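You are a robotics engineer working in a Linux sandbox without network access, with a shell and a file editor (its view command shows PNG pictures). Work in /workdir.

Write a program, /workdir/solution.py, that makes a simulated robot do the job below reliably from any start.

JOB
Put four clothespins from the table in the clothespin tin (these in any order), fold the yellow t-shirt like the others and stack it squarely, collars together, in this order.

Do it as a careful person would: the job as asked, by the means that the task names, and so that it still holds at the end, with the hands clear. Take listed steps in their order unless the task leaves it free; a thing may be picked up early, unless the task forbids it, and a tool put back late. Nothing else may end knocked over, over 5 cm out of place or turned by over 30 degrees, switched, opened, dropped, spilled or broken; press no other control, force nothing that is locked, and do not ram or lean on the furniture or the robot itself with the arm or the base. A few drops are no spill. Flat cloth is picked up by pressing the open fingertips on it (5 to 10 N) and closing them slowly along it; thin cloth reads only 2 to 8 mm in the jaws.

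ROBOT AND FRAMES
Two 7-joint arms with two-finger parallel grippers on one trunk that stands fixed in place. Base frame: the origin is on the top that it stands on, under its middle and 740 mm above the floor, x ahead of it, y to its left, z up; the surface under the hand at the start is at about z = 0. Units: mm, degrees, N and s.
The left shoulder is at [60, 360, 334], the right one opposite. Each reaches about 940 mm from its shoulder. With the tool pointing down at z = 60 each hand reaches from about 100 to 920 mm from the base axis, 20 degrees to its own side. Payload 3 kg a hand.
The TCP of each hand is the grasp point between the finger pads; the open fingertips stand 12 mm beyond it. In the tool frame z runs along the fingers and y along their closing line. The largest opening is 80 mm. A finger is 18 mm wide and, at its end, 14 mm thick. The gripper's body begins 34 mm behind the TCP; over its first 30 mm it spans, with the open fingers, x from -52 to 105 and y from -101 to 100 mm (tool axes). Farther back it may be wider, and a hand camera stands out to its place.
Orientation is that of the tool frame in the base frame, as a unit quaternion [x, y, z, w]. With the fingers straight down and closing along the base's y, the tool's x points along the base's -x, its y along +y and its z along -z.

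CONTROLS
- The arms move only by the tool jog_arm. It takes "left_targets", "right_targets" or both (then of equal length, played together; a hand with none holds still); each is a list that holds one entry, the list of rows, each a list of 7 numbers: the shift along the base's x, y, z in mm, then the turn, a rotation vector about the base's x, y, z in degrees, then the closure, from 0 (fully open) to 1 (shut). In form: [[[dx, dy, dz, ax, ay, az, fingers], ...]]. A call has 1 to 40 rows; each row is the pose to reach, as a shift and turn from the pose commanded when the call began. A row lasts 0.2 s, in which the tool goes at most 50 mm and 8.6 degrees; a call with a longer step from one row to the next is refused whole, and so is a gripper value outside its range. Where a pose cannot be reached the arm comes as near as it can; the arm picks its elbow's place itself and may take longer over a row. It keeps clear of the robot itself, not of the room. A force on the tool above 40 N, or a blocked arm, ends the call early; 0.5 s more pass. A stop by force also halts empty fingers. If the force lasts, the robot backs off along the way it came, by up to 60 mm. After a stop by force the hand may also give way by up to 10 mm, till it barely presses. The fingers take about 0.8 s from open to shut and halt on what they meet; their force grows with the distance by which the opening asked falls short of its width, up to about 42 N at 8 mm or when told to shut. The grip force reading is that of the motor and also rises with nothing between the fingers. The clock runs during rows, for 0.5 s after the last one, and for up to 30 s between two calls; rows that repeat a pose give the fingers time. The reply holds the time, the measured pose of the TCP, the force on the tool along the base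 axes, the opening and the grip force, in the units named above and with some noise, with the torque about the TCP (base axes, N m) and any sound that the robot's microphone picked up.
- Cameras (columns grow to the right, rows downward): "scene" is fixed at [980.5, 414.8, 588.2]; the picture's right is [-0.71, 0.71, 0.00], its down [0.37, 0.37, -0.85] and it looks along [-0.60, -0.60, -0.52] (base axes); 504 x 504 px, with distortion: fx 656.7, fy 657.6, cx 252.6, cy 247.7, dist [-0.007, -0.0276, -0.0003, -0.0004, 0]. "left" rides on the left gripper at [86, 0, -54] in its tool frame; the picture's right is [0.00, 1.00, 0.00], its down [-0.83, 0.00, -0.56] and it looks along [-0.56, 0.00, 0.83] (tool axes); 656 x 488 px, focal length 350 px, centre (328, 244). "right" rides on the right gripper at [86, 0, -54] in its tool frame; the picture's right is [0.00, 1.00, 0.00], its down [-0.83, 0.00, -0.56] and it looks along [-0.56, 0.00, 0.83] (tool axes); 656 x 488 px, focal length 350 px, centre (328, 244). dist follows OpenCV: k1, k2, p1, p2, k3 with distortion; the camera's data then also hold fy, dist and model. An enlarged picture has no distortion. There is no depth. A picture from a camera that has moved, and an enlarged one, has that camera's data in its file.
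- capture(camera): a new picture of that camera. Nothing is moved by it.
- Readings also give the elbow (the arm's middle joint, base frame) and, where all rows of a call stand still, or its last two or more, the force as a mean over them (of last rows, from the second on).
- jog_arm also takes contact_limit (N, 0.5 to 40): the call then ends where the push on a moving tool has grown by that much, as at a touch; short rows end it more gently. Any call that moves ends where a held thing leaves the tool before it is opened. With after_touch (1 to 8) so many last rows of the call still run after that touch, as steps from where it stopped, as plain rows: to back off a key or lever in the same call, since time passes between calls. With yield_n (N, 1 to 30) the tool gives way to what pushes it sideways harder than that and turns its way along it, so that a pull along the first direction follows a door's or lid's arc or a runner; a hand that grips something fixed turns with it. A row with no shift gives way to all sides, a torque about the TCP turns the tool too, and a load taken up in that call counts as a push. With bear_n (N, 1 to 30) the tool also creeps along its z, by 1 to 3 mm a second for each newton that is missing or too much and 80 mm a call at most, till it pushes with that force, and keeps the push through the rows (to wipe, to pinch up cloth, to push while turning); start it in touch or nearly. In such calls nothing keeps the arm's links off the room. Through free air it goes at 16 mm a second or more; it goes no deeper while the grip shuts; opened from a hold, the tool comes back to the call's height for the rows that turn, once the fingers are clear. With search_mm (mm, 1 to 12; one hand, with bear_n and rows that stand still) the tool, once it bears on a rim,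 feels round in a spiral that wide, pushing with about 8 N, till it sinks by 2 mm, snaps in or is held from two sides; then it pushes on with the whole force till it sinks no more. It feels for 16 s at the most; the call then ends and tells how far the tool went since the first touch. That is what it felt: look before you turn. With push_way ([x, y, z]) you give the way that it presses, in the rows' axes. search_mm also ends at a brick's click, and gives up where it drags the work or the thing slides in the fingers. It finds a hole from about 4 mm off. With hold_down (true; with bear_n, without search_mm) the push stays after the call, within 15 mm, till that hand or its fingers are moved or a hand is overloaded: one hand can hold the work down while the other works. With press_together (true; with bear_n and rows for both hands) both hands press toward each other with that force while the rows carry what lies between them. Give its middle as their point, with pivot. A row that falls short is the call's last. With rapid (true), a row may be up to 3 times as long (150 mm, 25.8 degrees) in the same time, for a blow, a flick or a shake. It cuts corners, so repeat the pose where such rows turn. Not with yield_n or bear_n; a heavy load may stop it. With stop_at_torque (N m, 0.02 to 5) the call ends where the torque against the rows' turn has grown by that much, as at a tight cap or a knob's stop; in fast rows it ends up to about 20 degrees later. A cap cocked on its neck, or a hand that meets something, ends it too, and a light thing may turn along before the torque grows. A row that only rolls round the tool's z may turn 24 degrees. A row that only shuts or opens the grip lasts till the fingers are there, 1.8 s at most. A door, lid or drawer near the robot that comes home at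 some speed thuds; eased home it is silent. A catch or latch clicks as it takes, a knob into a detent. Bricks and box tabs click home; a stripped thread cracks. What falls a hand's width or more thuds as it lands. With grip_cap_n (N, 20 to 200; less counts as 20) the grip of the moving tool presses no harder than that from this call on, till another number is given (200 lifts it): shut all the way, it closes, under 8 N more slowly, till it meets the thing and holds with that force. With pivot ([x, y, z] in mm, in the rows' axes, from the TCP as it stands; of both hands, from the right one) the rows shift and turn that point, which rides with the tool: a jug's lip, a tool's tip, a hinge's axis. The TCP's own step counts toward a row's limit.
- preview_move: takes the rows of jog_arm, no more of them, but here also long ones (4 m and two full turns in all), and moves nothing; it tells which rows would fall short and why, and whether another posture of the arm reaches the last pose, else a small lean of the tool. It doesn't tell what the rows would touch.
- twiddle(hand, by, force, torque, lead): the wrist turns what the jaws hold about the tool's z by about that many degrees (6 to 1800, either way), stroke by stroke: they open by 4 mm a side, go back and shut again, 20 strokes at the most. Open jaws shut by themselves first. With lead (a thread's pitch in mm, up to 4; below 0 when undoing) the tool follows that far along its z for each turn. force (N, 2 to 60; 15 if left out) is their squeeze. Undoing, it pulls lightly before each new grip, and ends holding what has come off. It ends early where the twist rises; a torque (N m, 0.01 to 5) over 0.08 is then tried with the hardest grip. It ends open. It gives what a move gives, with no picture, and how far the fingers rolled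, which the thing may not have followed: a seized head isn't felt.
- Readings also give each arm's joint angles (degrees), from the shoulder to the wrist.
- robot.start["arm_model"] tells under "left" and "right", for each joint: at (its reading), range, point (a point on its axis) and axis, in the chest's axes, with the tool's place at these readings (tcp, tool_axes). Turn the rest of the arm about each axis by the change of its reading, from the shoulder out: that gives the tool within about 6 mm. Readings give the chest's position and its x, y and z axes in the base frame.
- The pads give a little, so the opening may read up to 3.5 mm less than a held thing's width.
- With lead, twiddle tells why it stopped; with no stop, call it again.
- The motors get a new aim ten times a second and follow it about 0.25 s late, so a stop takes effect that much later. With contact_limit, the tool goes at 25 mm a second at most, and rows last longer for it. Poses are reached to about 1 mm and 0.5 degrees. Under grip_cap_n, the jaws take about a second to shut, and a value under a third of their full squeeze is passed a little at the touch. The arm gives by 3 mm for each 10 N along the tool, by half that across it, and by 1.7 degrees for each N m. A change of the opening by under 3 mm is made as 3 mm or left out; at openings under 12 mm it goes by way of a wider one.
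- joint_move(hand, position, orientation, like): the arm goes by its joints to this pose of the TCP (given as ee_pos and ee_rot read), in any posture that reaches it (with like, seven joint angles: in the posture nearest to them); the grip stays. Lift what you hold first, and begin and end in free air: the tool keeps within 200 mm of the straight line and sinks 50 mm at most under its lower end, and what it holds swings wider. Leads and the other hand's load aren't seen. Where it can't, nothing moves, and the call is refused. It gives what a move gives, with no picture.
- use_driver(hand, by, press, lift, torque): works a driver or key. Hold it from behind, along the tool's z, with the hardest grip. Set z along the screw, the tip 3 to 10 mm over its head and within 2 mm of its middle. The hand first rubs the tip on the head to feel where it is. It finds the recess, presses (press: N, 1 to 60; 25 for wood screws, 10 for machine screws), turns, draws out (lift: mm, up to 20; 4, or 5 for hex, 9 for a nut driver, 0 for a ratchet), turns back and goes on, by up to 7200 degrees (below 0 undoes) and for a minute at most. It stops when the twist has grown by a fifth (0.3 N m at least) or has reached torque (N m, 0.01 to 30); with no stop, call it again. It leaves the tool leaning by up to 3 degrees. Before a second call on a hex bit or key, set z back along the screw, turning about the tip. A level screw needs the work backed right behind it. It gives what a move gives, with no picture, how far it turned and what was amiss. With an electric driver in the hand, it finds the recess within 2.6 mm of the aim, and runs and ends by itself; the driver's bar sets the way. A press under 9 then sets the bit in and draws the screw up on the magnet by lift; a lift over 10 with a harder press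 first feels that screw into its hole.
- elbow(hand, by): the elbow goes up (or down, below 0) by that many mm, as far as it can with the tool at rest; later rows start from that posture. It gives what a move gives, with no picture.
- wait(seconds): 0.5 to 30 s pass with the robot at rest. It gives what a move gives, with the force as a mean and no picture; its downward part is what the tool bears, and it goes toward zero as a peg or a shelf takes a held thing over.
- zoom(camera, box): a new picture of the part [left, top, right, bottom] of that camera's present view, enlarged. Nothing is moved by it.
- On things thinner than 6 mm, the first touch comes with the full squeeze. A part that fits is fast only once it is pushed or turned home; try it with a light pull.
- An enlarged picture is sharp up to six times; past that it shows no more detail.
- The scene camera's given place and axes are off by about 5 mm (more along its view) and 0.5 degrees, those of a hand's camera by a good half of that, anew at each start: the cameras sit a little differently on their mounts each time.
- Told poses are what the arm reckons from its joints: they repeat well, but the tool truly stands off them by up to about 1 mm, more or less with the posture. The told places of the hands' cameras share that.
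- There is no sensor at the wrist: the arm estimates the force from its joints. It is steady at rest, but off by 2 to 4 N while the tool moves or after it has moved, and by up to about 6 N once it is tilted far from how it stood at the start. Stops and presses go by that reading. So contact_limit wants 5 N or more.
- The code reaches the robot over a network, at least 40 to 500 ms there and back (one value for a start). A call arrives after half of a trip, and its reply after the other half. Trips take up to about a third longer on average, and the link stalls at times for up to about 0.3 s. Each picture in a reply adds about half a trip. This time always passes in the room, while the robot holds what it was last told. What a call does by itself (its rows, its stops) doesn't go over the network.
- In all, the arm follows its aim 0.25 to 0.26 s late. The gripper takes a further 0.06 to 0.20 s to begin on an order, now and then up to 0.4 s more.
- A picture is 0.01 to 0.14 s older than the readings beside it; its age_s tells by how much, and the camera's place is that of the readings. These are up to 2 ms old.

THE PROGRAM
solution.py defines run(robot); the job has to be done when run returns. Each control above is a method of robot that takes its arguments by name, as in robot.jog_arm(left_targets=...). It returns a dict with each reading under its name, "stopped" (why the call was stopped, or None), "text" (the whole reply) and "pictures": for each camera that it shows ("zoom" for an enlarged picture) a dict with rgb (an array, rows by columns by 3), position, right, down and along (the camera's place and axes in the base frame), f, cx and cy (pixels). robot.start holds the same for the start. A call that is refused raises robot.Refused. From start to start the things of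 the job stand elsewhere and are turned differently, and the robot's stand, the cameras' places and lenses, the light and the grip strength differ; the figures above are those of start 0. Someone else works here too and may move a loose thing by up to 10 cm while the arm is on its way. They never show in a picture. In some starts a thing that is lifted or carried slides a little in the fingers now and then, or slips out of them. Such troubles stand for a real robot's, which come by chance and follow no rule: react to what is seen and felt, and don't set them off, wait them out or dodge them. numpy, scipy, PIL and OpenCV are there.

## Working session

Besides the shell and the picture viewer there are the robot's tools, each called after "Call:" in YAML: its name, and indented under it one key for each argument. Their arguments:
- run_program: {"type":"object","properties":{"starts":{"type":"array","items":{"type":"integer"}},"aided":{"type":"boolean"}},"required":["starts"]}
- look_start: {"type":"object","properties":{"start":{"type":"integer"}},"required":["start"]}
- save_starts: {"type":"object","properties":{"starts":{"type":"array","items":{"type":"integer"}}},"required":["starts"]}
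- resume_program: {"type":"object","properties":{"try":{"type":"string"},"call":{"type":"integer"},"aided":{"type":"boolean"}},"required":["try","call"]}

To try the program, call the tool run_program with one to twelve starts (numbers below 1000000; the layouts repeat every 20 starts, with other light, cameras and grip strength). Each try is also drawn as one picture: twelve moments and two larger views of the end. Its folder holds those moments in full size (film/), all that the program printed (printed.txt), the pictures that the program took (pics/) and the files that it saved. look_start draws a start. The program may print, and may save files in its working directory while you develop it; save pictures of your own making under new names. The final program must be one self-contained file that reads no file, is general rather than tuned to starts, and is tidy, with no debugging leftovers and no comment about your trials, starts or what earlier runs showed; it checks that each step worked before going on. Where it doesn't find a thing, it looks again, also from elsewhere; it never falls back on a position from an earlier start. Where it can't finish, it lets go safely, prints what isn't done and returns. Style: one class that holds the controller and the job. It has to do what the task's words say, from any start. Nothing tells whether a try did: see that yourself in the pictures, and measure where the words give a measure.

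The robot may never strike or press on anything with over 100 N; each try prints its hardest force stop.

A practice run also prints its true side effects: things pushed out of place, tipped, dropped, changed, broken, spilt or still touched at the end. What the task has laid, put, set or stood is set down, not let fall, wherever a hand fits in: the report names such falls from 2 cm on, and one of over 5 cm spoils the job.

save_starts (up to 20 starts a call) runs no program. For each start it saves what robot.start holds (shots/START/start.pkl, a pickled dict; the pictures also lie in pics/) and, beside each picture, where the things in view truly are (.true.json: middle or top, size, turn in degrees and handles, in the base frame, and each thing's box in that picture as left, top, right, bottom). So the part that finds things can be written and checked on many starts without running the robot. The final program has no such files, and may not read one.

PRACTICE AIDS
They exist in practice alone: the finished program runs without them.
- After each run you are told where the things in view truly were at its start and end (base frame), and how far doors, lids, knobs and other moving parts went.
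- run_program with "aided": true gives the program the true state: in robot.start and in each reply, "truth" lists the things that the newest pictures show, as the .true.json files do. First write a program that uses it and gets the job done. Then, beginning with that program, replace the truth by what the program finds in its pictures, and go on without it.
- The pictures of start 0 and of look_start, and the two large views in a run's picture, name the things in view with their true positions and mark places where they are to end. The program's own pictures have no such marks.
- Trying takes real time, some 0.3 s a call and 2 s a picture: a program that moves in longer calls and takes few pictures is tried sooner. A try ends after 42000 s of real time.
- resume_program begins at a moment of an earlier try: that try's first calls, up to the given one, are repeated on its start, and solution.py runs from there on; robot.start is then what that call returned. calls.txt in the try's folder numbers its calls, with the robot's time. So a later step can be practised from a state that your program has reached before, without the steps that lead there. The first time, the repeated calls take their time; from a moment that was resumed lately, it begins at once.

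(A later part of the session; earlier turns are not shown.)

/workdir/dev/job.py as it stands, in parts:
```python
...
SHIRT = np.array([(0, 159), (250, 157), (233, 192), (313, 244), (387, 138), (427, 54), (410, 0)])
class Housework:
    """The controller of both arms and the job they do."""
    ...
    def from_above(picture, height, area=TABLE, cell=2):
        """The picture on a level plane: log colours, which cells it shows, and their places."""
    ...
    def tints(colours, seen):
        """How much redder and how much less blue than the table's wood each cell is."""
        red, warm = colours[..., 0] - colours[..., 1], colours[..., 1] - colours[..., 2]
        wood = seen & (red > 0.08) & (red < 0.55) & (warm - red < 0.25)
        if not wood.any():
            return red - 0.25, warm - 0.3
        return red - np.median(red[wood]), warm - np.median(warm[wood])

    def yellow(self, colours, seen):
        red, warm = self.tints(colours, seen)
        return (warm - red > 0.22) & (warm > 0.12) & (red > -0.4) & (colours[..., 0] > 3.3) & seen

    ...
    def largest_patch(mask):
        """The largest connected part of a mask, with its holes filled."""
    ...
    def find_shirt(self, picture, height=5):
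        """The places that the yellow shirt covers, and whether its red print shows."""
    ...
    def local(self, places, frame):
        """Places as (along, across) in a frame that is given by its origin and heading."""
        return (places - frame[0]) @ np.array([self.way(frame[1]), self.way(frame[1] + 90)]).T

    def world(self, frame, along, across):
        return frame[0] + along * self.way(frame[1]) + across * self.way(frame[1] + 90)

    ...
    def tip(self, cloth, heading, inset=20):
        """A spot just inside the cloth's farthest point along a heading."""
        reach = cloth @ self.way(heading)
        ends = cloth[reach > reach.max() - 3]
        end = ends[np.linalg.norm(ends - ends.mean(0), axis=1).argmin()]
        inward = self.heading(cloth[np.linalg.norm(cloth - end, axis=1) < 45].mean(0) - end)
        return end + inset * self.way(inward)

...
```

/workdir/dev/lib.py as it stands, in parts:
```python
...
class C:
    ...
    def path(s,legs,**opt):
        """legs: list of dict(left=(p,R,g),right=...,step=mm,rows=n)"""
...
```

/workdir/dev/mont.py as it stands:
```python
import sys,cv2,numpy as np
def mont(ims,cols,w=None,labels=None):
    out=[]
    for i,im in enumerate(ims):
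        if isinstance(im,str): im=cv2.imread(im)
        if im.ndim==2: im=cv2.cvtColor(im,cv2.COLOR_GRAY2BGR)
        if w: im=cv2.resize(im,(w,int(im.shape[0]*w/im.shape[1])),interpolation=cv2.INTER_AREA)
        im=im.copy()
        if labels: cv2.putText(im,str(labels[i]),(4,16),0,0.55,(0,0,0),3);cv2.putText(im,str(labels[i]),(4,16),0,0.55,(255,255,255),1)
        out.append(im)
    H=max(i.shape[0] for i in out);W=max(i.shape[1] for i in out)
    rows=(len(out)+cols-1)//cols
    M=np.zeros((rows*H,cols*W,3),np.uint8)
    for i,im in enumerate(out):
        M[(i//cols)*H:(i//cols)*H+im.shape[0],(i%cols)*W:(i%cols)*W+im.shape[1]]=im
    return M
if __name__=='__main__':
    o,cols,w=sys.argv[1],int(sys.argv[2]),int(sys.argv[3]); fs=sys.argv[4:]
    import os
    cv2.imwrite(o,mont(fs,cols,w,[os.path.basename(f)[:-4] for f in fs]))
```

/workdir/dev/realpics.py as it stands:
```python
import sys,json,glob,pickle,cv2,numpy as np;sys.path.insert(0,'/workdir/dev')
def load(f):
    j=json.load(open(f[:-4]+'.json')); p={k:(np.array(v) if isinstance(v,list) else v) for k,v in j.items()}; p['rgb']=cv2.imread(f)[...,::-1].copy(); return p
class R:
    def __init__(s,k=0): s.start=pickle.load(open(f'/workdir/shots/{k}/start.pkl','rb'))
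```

View /tmp/a.png

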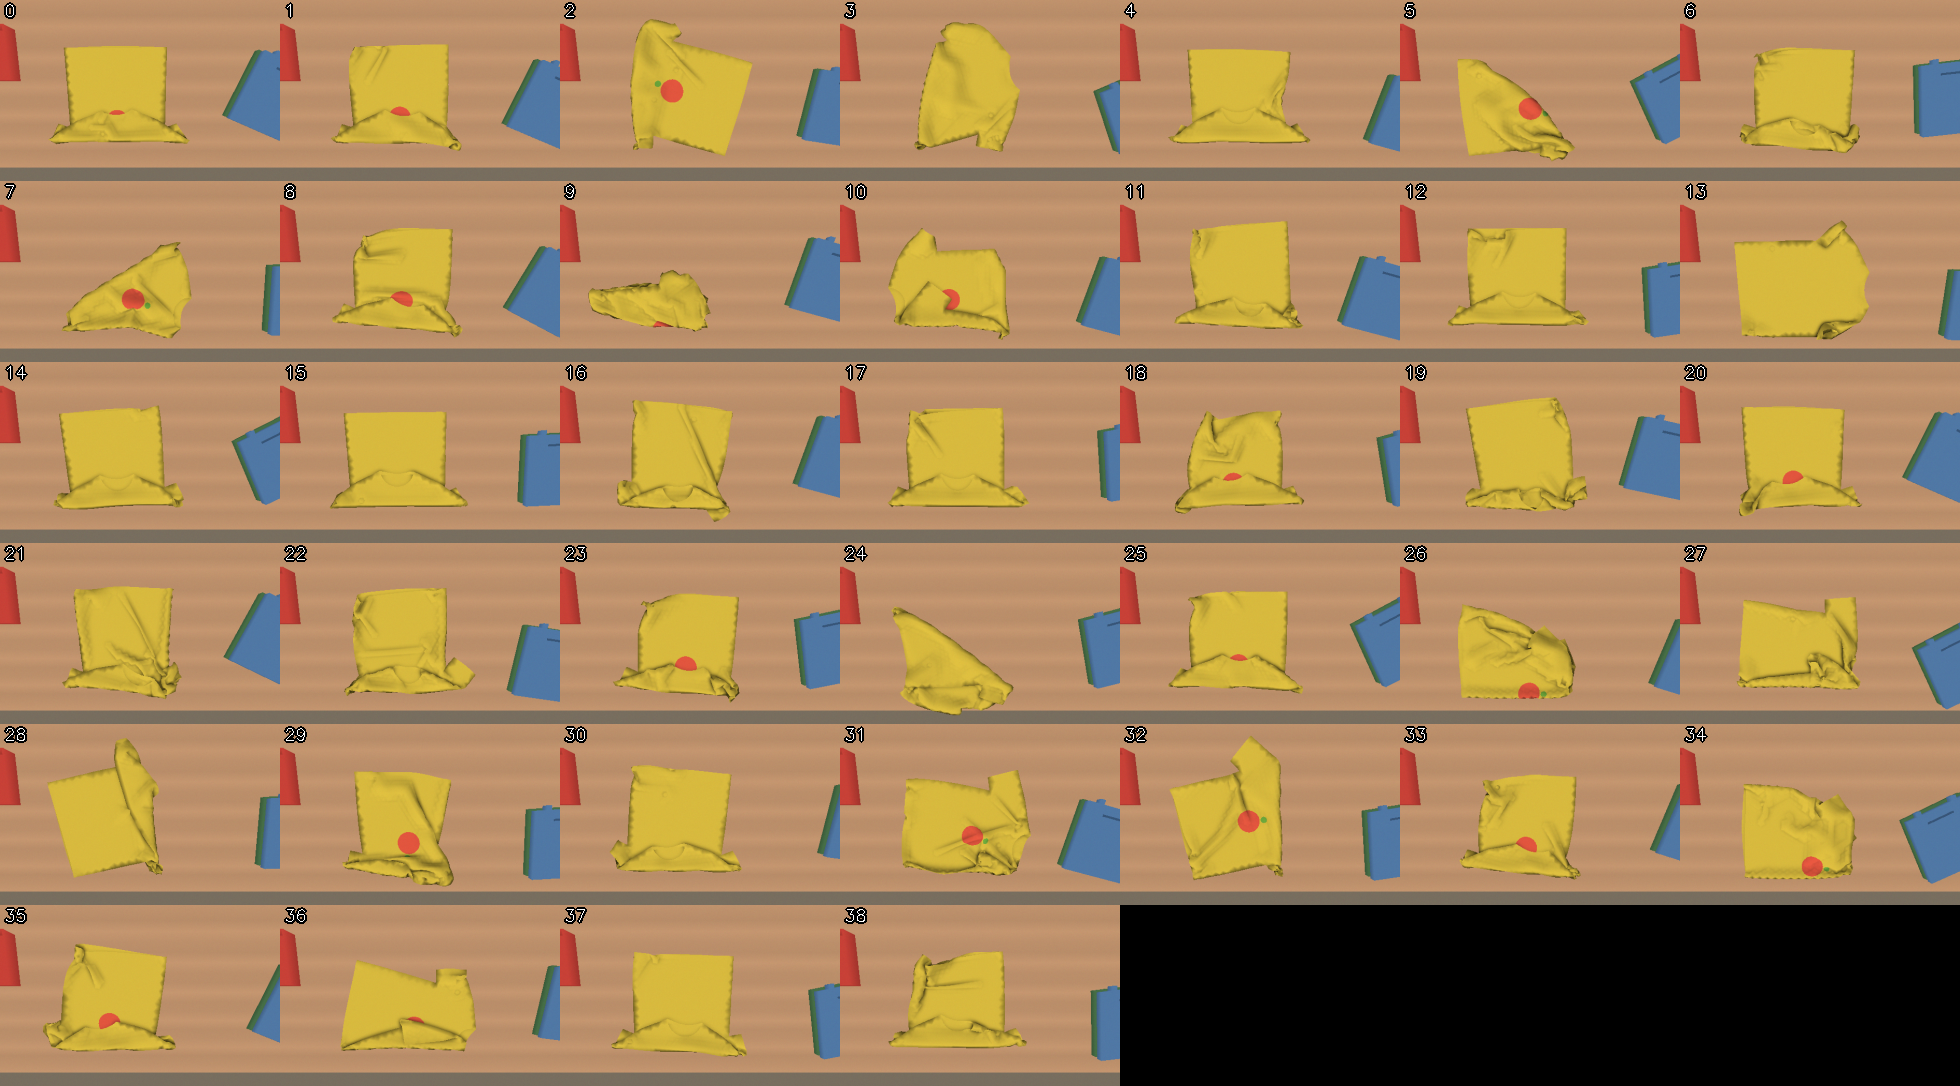

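```bash
cd /workdir; cat /tmp/p4.py; sed -n 1,275p dev/cloth.py | grep -n "PAT\|def \|class " | head -60; cat dev/act.py
```

```text
import sys,time;sys.path.insert(0,'/workdir/dev')
from realpics import *
from job import *
from mont import mont
H=Housework(R(0)); H.tin=(np.array([345.,-350]),0)
for f in ['008_start0/pics/067_left','008_start5/pics/081_left','008_start1/pics/154_left','008_start3/pics/078_left']:
    H.pile=H.find_pile(load(f'/workdir/runs/{f}.png')); print(f,H.pile,H.pile_park())
ims=[];names=[]
fs=[f'008_start3/pics/{n}_left' for n in (102,114,124,135,145)]+['008_start0/pics/103_left','008_start5/pics/117_left','008_start1/pics/187_left','008_start1/pics/176_left']
for f in fs:
    p=load(f'/workdir/runs/{f}.png'); H.tin=(np.array([392.,-166]),93) if 'start1' in f else (np.array([345.,-350]),0)
    cloth,up=H.find_shirt(p); t=time.time(); fr,fill,stray=H.fit_shirt(cloth); print(f,fr,fill,stray,up,len(cloth)*4,time.time()-t)
    im=p['rgb'][...,::-1].copy()
    def px(P): d=np.c_[P,np.full(len(P),4)]-p['position']; return np.int32(np.c_[p['cx']+p['f']*(d@p['right'])/(d@p['along']),p['cy']+p['f']*(d@p['down'])/(d@p['along'])])
    cv2.polylines(im,[px(np.array([H.world(fr,a,b) for a,b in np.vstack([SHIRT,SHIRT[::-1]*(1,-1)])]))],True,(255,0,0),1)
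    hem=cloth[H.local(cloth,fr)[:,0]<130]
    for s in (1,-1): cv2.circle(im,tuple(map(int,px(H.tip(hem,fr[1]+135*s,24)[None])[0])),4,(0,0,255),-1)
    ims.append(im[:380]);names.append(f'{f[9:]} {fill:.2f} {stray:.0f}')
cv2.imwrite('/tmp/a.png',mont(ims,3,560,names))
for k,n,tin in ((1,'011',(383,-157,93)),(3,'022',(379,-204,67)),(3,'035',(379,-204,67)),(3,'047',(379,-204,67)),(3,'060',(379,-204,67))):
    r=R(0)
    for h in SIDE: r.start['pictures'][h]=load(f'/workdir/runs/008_start{k}/pics/000_{h}.png')
    G=Housework(r); p=load(f'/workdir/runs/008_start{k}/pics/{n}_right.png'); p['position']=p['position']-p['right']*G.camera_shift['right']; t=time.time()
    print(k,n,tin,G.find_tin(p,G.around(np.array(tin[:2]),130),1),time.time()-t)
33:detect=Comp('''def f(x:V,vel:V,nv:i,T:I,nt:i,E:I,ne:i,cell:I,own:I,items:I,cen:V,sc:V,CI:I,CW:V,CN:V,h:f,win:f,mx:i):
108:solve=Comp('''def f(x:V,xp:V,vel:V,nor:V,w:F,nv:i,E:I,L:F,ne:i,BI:I,BW:V,nb:i,CI:I,CW:V,CN:V,m:i,gnd:V,nbox:i,n:i,dt:f,h:f,mu:f,mut:f,drag:f,damp:f,comp:f):
160:normals=Comp('''def f(x:V,nor:V,nv:i,T:I,nt:i):
173:raster=Comp('''def f(P:V,A:V,T:I,nt:i,zb:F,out:V,idb:I,wd:i,ht:i):
201:def seg(a,b,h):
203:PAT=dict(hem=(158,0),pit=(157,252),cuff_lo=(192,233),cuff_hi=(243,313),shoulder=(138,386),hps=(54,425),back=17,front=52,apple=228)
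204:def shirt(h=15,P=PAT):
206:    def vid(p,key):
225:class Cloth:
226:    def __init__(s,c=10.,mu=0.45,mut=0.55,drag=6.,damp=1.5,h=2.4,comp=0.15):
245:    def boxes(s,B):
247:    def step(s,n=10):
251:    def near(s,u,v,side=None):
254:def shirt_colour(uv,front):
255:    col=np.tile(np.array([215,185,62],f32),(len(uv),1)); d=uv-[0,PAT['apple']]
258:def draw(cam,meshes,W=656,H=488):
265:def cloth_mesh(c,eye):
269:def view(c,pos,look,f=350,W=400,H=400):
from cloth import *
from mont import mont
class Act:
    def __init__(s,**k): s.c=Cloth(**k); s.H={}; s.t=0
    def hold(s,h,idx): s.H[h]=idx; s.c.w[idx]=0; s.c.v[idx]=0
    def patch(s,u,v,r=13): return np.nonzero(np.linalg.norm(s.c.UV[:,:2]-[u,v],axis=1)<r)[0]
    def grab(s,h,p,zmin=-9,r=13):
        x=s.c.x; i=np.nonzero((np.linalg.norm(x[:,:2]-p[:2],axis=1)<r)&(x[:,2]>zmin))[0]
        if len(i): s.hold(h,i)
        return len(i)
    def pos(s,h): return s.c.x[s.H[h],:3].mean(0).astype(float)
    def free(s,*hs):
        for h in hs or list(s.H): s.c.w[s.H.pop(h)]=1
    def go(s,speed=235,turn={},dur=None,**g):
        c=s.c; d=dur or max(0.1,max(np.linalg.norm(np.array(p)-s.pos(h)) for h,p in g.items())/speed); n=max(1,int(d*100))
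        V={h:(np.array(g[h])-s.pos(h))/n*100 if h in g else np.zeros(3) for h in s.H}
        for k in range(n):
            for h,i in s.H.items():
                c.v[i,:3]=V[h]+np.cross(np.radians(turn.get(h,np.zeros(3)))/n*100,c.x[i,:3]-s.pos(h))
            c.step()
        s.t+=d
    def rest(s,t): s.go(dur=t)
    def top(s,W=400): m=s.c.x[:,:3].mean(0)*[1,1,0]; return view(s.c,m+[0,0,550],m,f=350*W/400,W=W,H=W)
    def side(s,a=0): m=s.c.x[:,:3].mean(0); return view(s.c,m+[550*np.cos(a),550*np.sin(a),0],m)
```

```bash
cd /workdir; cat > /tmp/d2.py <<'EOF'
import sys,time;sys.path.insert(0,'/workdir/dev')
from realpics import *
from job import *
from mont import mont
cv2.setNumThreads(1)
class H2(Housework):
    def find_hem(self, cloth):
        cell, reach = 5, 60
        corner = cloth.mean(0) - cell * 100
        mask = np.zeros((200, 200), 'u1')
        mask[tuple(np.clip(np.rint((cloth - corner) / cell).astype(int), 0, 199).T)] = 1
        depth = cell * (cv2.distanceTransform(mask, cv2.DIST_L2, 3) - cv2.distanceTransform(1 - mask, cv2.DIST_L2, 3))
        on_rim = np.exp(-(depth / 14) ** 2)
        offsets = np.dstack(np.mgrid[-reach:reach + 1, -reach:reach + 1]) * cell
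        def rate(heading):
            along, across = np.moveaxis(self.local(offsets, (0, heading)), -1, 0)
            out = np.maximum(-along, abs(across) - SHIRT[0, 1] + 4)
            rim = (abs(out) < 3) * np.where(along < 10, 1, np.clip((240 - along) / 240,0,1))
            outside = (out > 15) & (out < 60) & (along < 200)
            inside = (out < -15) & (along < 240)
            score = (cv2.filter2D(on_rim, -1, np.float32(rim / rim.sum()), borderType=cv2.BORDER_CONSTANT)
                     + cv2.filter2D(np.float32(mask), -1, np.float32(inside / inside.sum() - 2*outside / outside.sum()), borderType=cv2.BORDER_CONSTANT) - 1)
            best = np.unravel_index(score.argmax(), score.shape)
            return score[best], heading, corner + cell * np.array(best)
        rough = max(map(rate, range(0, 360, 5)))[1]
        score, heading, middle = max(map(rate, rough + np.arange(-3, 4)))
        return (middle, heading), score
H=H2(R(0)); H.tin=(np.array([345.,-350]),0)
ims=[];names=[]
def show(name,cloth,truth=None):
    fr,sc=H.find_hem(cloth); im=np.zeros((260,300,3),'u1'); px=lambda P:np.int32((np.array(P)[...,::-1]-[-400,130])/2.6)
    q=px(cloth); im[q[:,1].clip(0,259),q[:,0].clip(0,299)]=(60,180,210)
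    cv2.polylines(im,[px([H.world(fr,a,b) for a,b in ((200,155),(0,155),(0,-155),(200,-155))])],False,(255,0,0),1)
    hem=cloth[H.local(cloth,fr)[:,0]<130]; g=[H.tip(hem,fr[1]+135*s,24) for s in (1,-1)]
    for p in g: cv2.circle(im,tuple(map(int,px(p))),3,(0,0,255),-1)
    e=''
    if truth is not None:
        for p in truth: cv2.circle(im,tuple(map(int,px(p[:2]))),5,(255,255,255),1)
        e=[int(min(np.linalg.norm(p-t[:2]) for p in g)) for t in truth]
    ims.append(im); names.append(f'{name} {sc:.2f} {e}')
for k in range(44):
    try: d=pickle.load(open(f'/tmp/open/{k}.pkl','rb'))
    except Exception: continue
    show(k,d['cloth'],np.array(d['truth']['own_corners'][:2]))
fs=[f'008_start3/pics/{n}_left' for n in (102,114,124,135,145)]+['008_start0/pics/103_left','008_start5/pics/117_left','008_start1/pics/187_left','008_start1/pics/176_left']
for f in fs:
    p=load(f'/workdir/runs/{f}.png'); H.tin=(np.array([392.,-166]),93) if 'start1' in f else (np.array([345.,-350]),0)
    show(f[9]+f[15:19],H.find_shirt(p)[0])
cv2.imwrite('/tmp/a.png',mont(ims,8,240,names))
EOF
rm -f /tmp/a.png; time python3 /tmp/d2.py
```

```text
real	0m35.425s
user	0m25.319s
sys	0m0.119s
```

View /tmp/a.png

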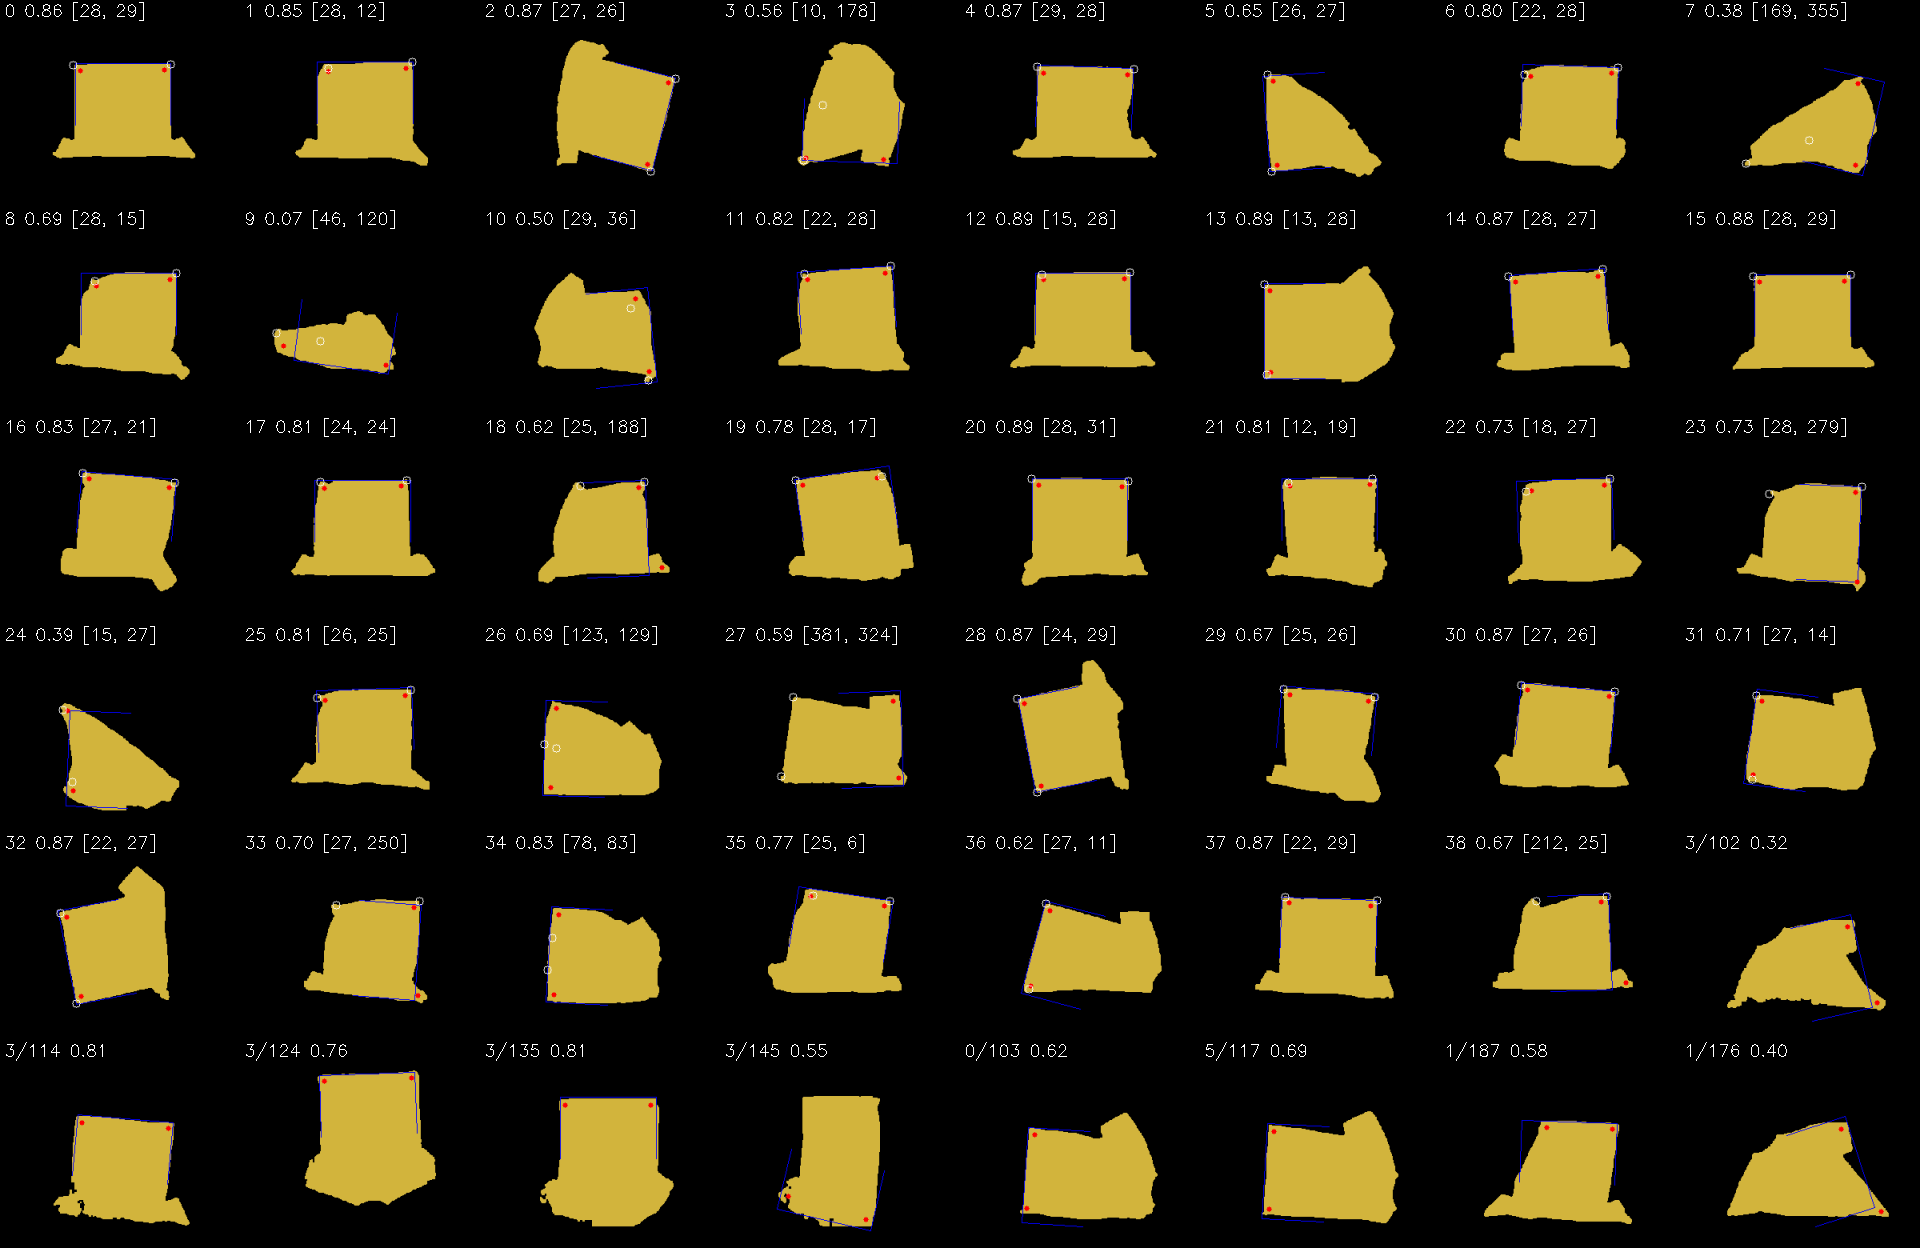

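```bash
cd /workdir; python3 - <<'EOF'
s=open('/tmp/d2.py').read()
a=s.index("            rim = (abs(out)"); b=s.index("            best = np.unravel")
s=s[:a]+'''            def mean(field, where):
                return cv2.filter2D(np.float32(field), -1, np.float32(where / where.sum()), borderType=cv2.BORDER_CONSTANT)
            sleeves = (out > 10) & (along > 235) & (along < 350) & (out < 60)
            score = (mean(on_rim, (abs(out) < 3) * np.clip(1 - along / 240, 0, 1))
                     - 1 + mean(mask, (out < -15) & (along < 240))
                     - np.sqrt(abs(mean(mask, (out > 15) & (out < 70) & (along < 190))))
                     + sum(np.minimum(mean(mask, sleeves & (across * side > 0)), 0.12) for side in (1, -1)))
'''+s[b:]
s=s.replace("cell, reach = 5, 60","cell, reach = 5, 82")
open('/tmp/d2.py','w').write(s)
EOF
rm -f /tmp/a.png; time python3 /tmp/d2.py
```

```text
real	2m3.659s
user	1m33.904s
sys	0m0.149s
```

View /tmp/a.png

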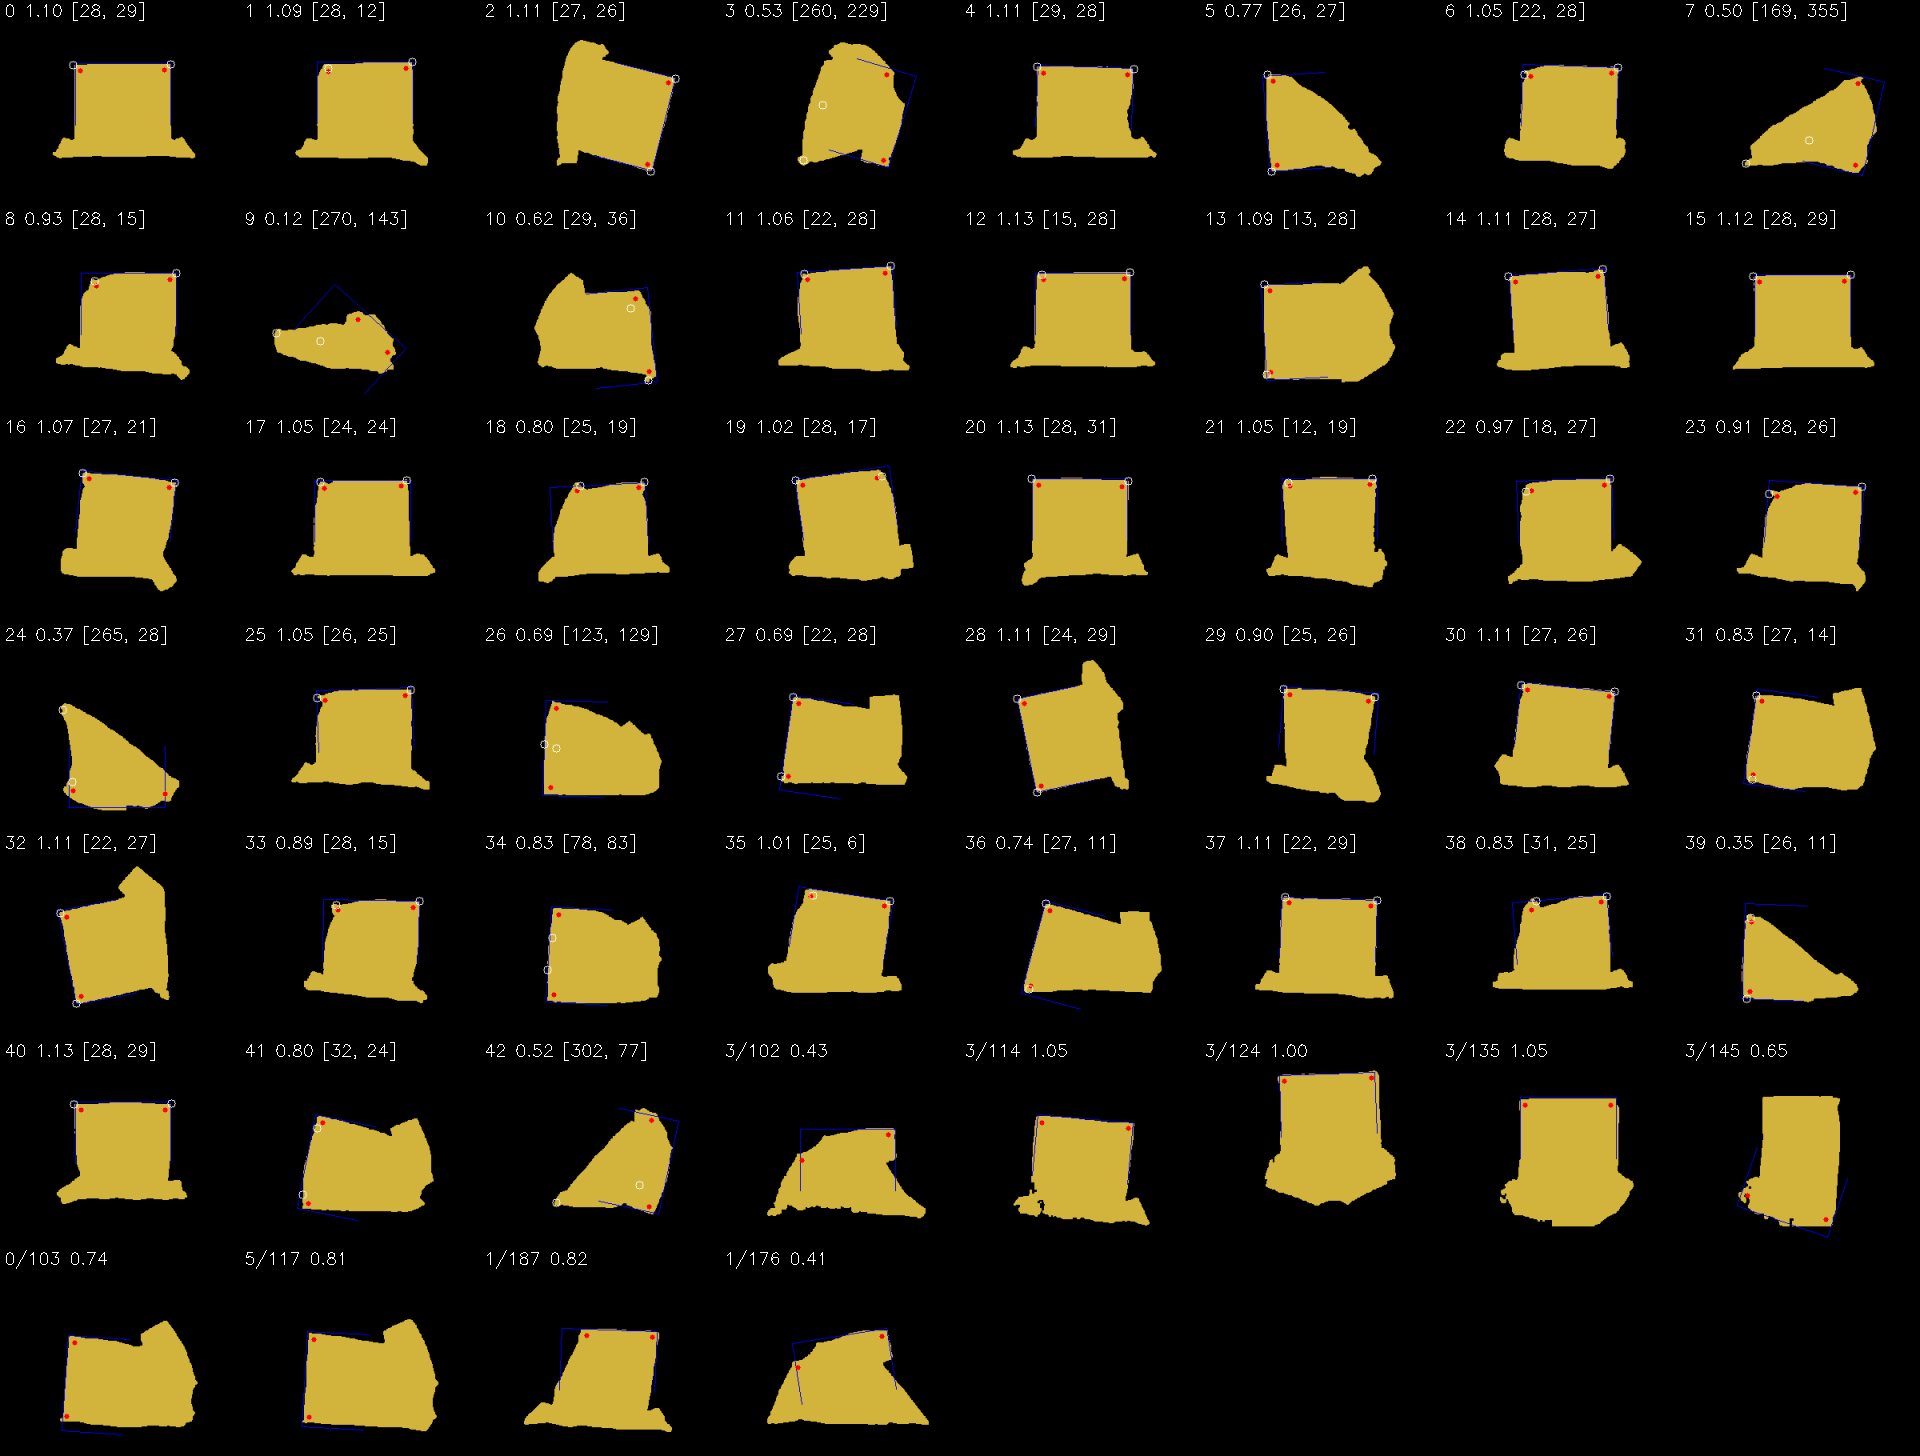

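```bash
cd /workdir; cat > /tmp/d3.py <<'EOF'
import sys,time;sys.path.insert(0,'/workdir/dev')
from realpics import *
from job import *
from mont import mont
H=Housework(R(0)); H.tin=(np.array([345.,-350]),0)
ims=[];names=[]
for f in [f'008_start3/pics/{n}_left' for n in (114,124,135,145)]:
    p=load(f'/workdir/runs/{f}.png'); c,seen,grid=H.from_above(p,5,(130,780,-420,420)); y=H.yellow(c,seen); r,w=H.tints(c,seen)
    im=np.uint8(np.clip(np.exp(c)-6,0,255))[...,::-1]; ims+=[im,np.uint8(np.clip((w-r)*200+60,0,255))[...,None].repeat(3,2),np.uint8(y*255)[...,None].repeat(3,2)]; names+=[f,'','']
cv2.imwrite('/tmp/a.png',mont(ims,3,600,names))
EOF
rm -f /tmp/a.png; python3 /tmp/d3.py
```

```text
(no output)
```

View /tmp/a.png

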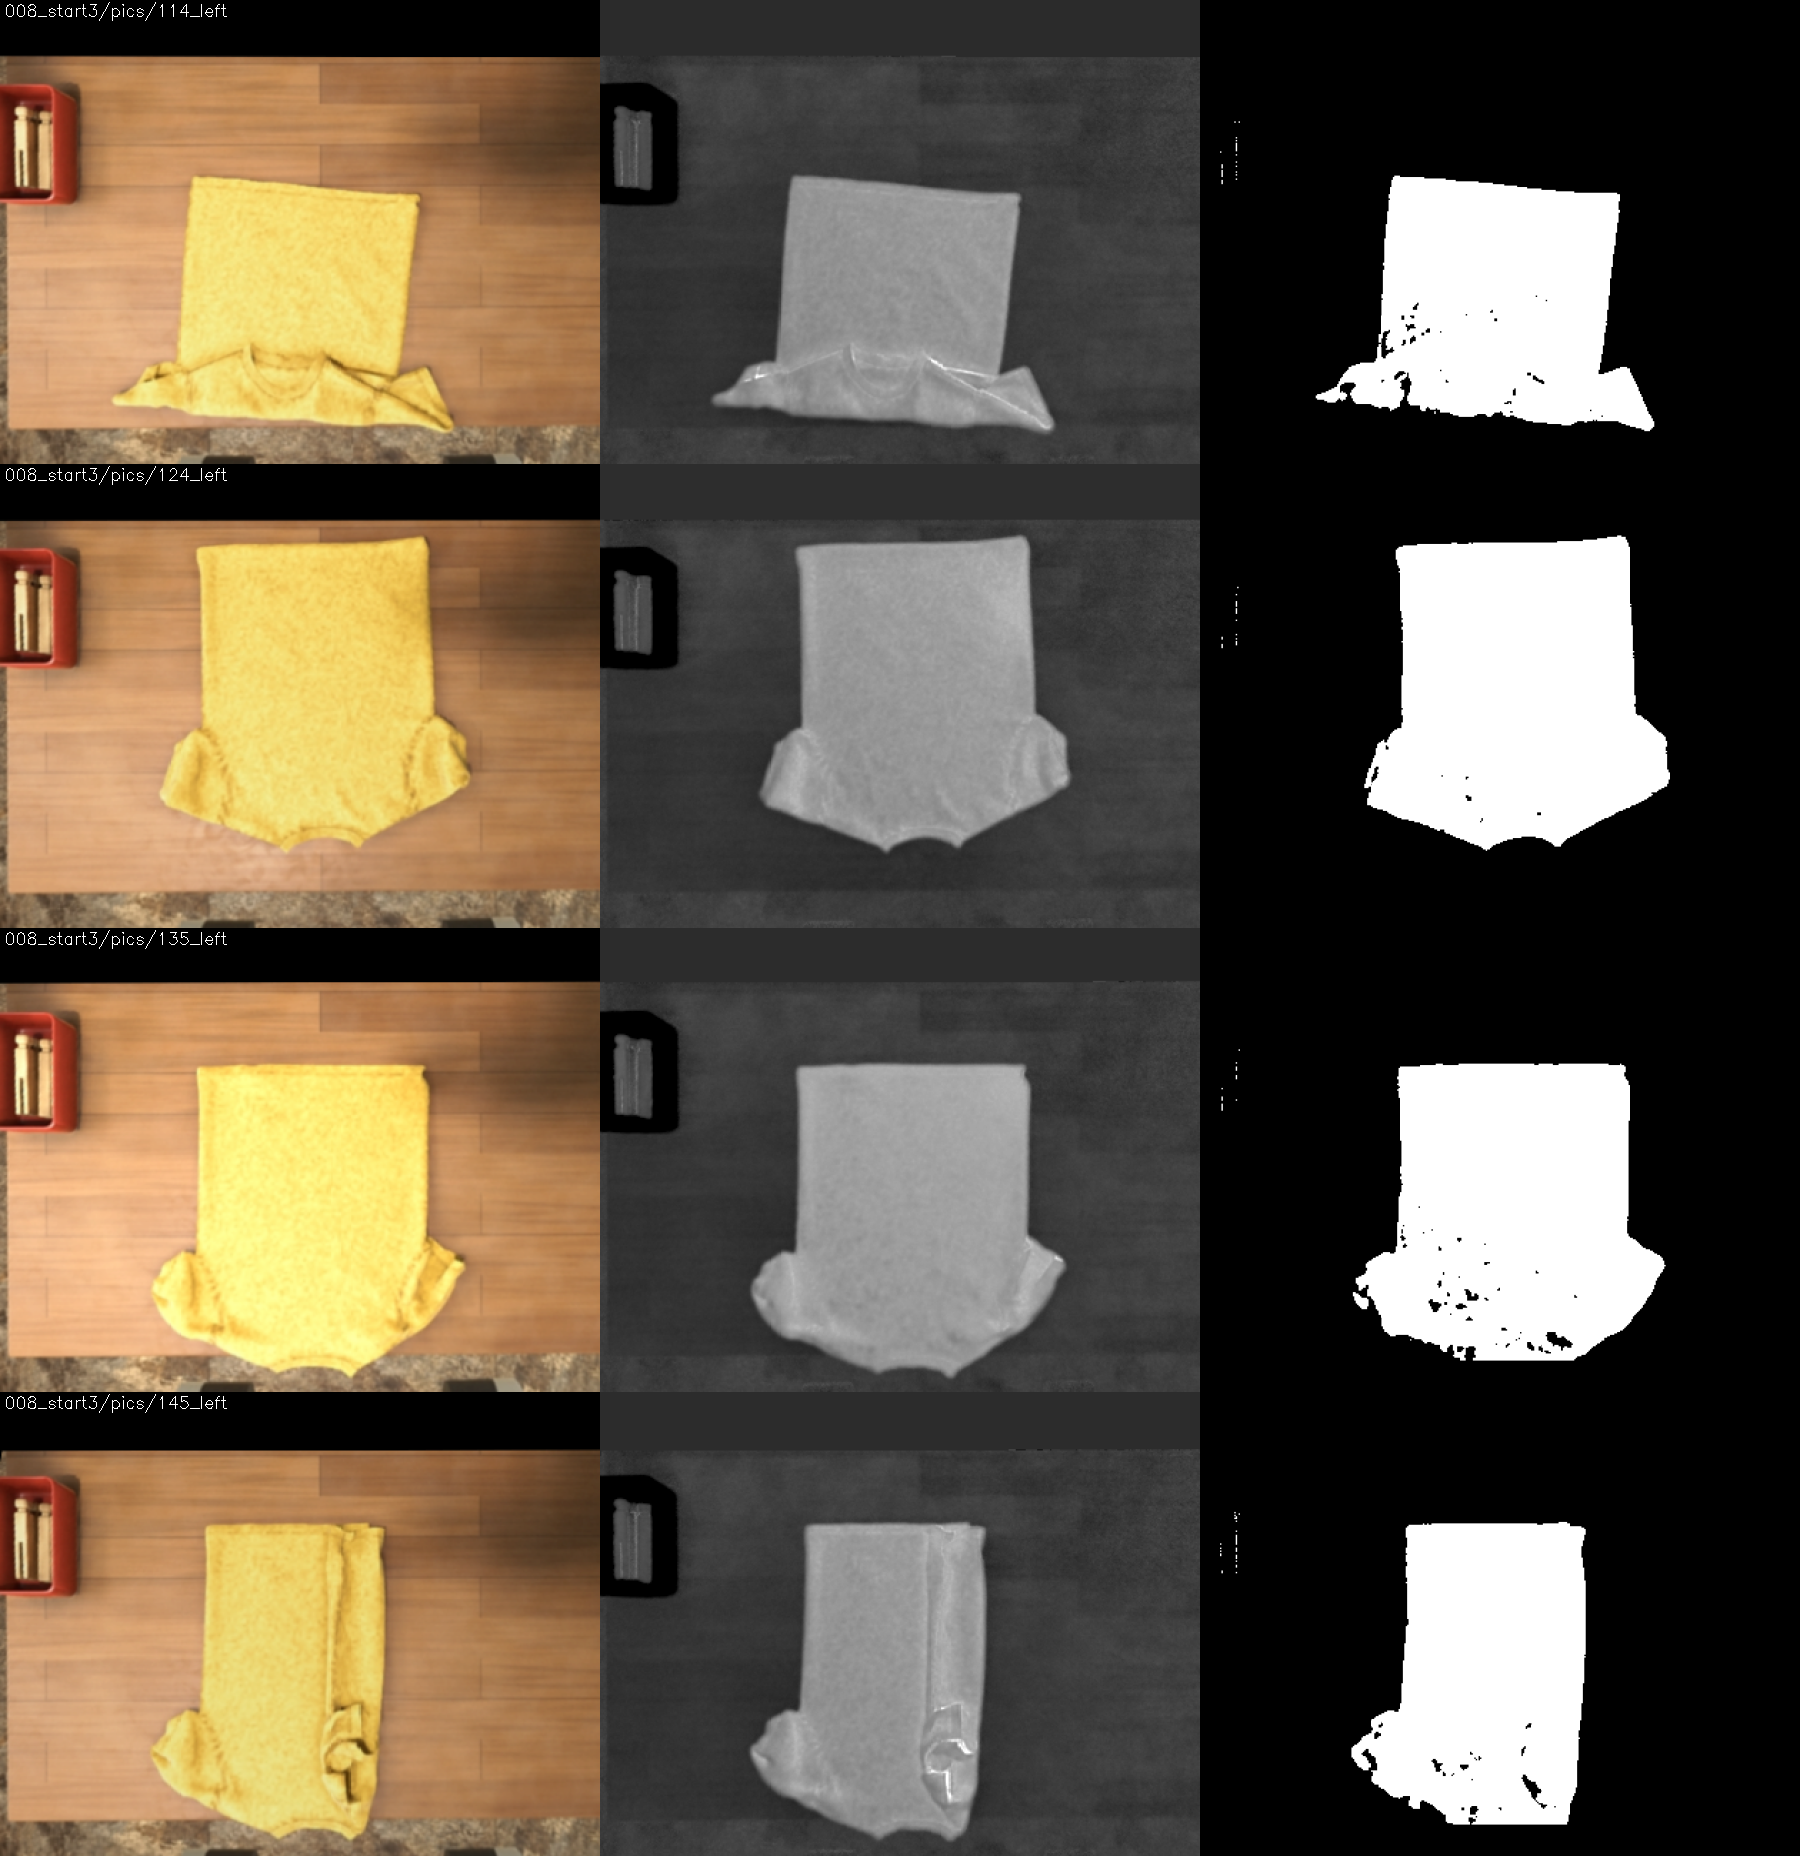

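```bash
cd /workdir; cat > /tmp/d4.py <<'EOF'
import sys,time;sys.path.insert(0,'/workdir/dev')
from realpics import *
from job import *
from mont import mont
H=Housework(R(0)); H.tin=(np.array([345.,-350]),0)
ims=[];names=[]
fs=sorted(glob.glob('runs/007*/pics/004_left.png'))+['runs/009_start44/pics/089_left.png','runs/009_start44/pics/095_left.png','runs/009_start53/pics/002_right.png','runs/009_start44/pics/002_right.png']+[f'runs/008_start3/pics/{n}_left.png' for n in (114,135,145)]+['runs/008_start0/pics/103_left.png']
for f in fs:
    p=load(f); c,seen,grid=H.from_above(p,5,(130,780,-420,780)); r,w=H.tints(c,seen)
    a=(w-r>0.22)&(r>-0.4)&(c[...,0]>3.3)&seen
    im=np.uint8(np.clip(np.exp(c)-6,0,255))[...,::-1].copy()//2; im[a&(w>-0.1)]=(255,0,0); im[a&(w>0.0)]=(0,0,255); im[a&(w>0.12)]=(255,255,255); im[a&(w<=-0.1)]=(0,255,0); ims.append(im); names.append(f[5:])
    m=H.largest_patch(a&(w>0.12)); print(f,np.percentile((w-r)[m],[2,50]).round(2),np.percentile(w[m],[2,50]).round(2),np.percentile(r[m],[2,50]).round(2))
cv2.imwrite('/tmp/a.png',mont(ims,4,480,names))
EOF
rm -f /tmp/a.png; python3 /tmp/d4.py
```

```text
runs/009_start44/pics/089_left.png [0.3  0.58] [0.16 0.5 ] [-0.21 -0.08]
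runs/009_start44/pics/095_left.png [0.28 0.52] [0.13 0.42] [-0.24 -0.1 ]
runs/009_start53/pics/002_right.png [0.28 0.45] [0.11 0.33] [-0.25 -0.12]
runs/009_start44/pics/002_right.png [0.27 0.46] [0.12 0.3 ] [-0.26 -0.14]
runs/008_start3/pics/114_left.png [0.37 0.45] [0.13 0.23] [-0.27 -0.22]
runs/008_start3/pics/135_left.png [0.4 0.5] [0.12 0.23] [-0.32 -0.27]
runs/008_start3/pics/145_left.png [0.35 0.45] [0.12 0.24] [-0.27 -0.21]
runs/008_start0/pics/103_left.png [-0.51  0.5 ] [-0.04  0.37] [-0.18 -0.13]
```

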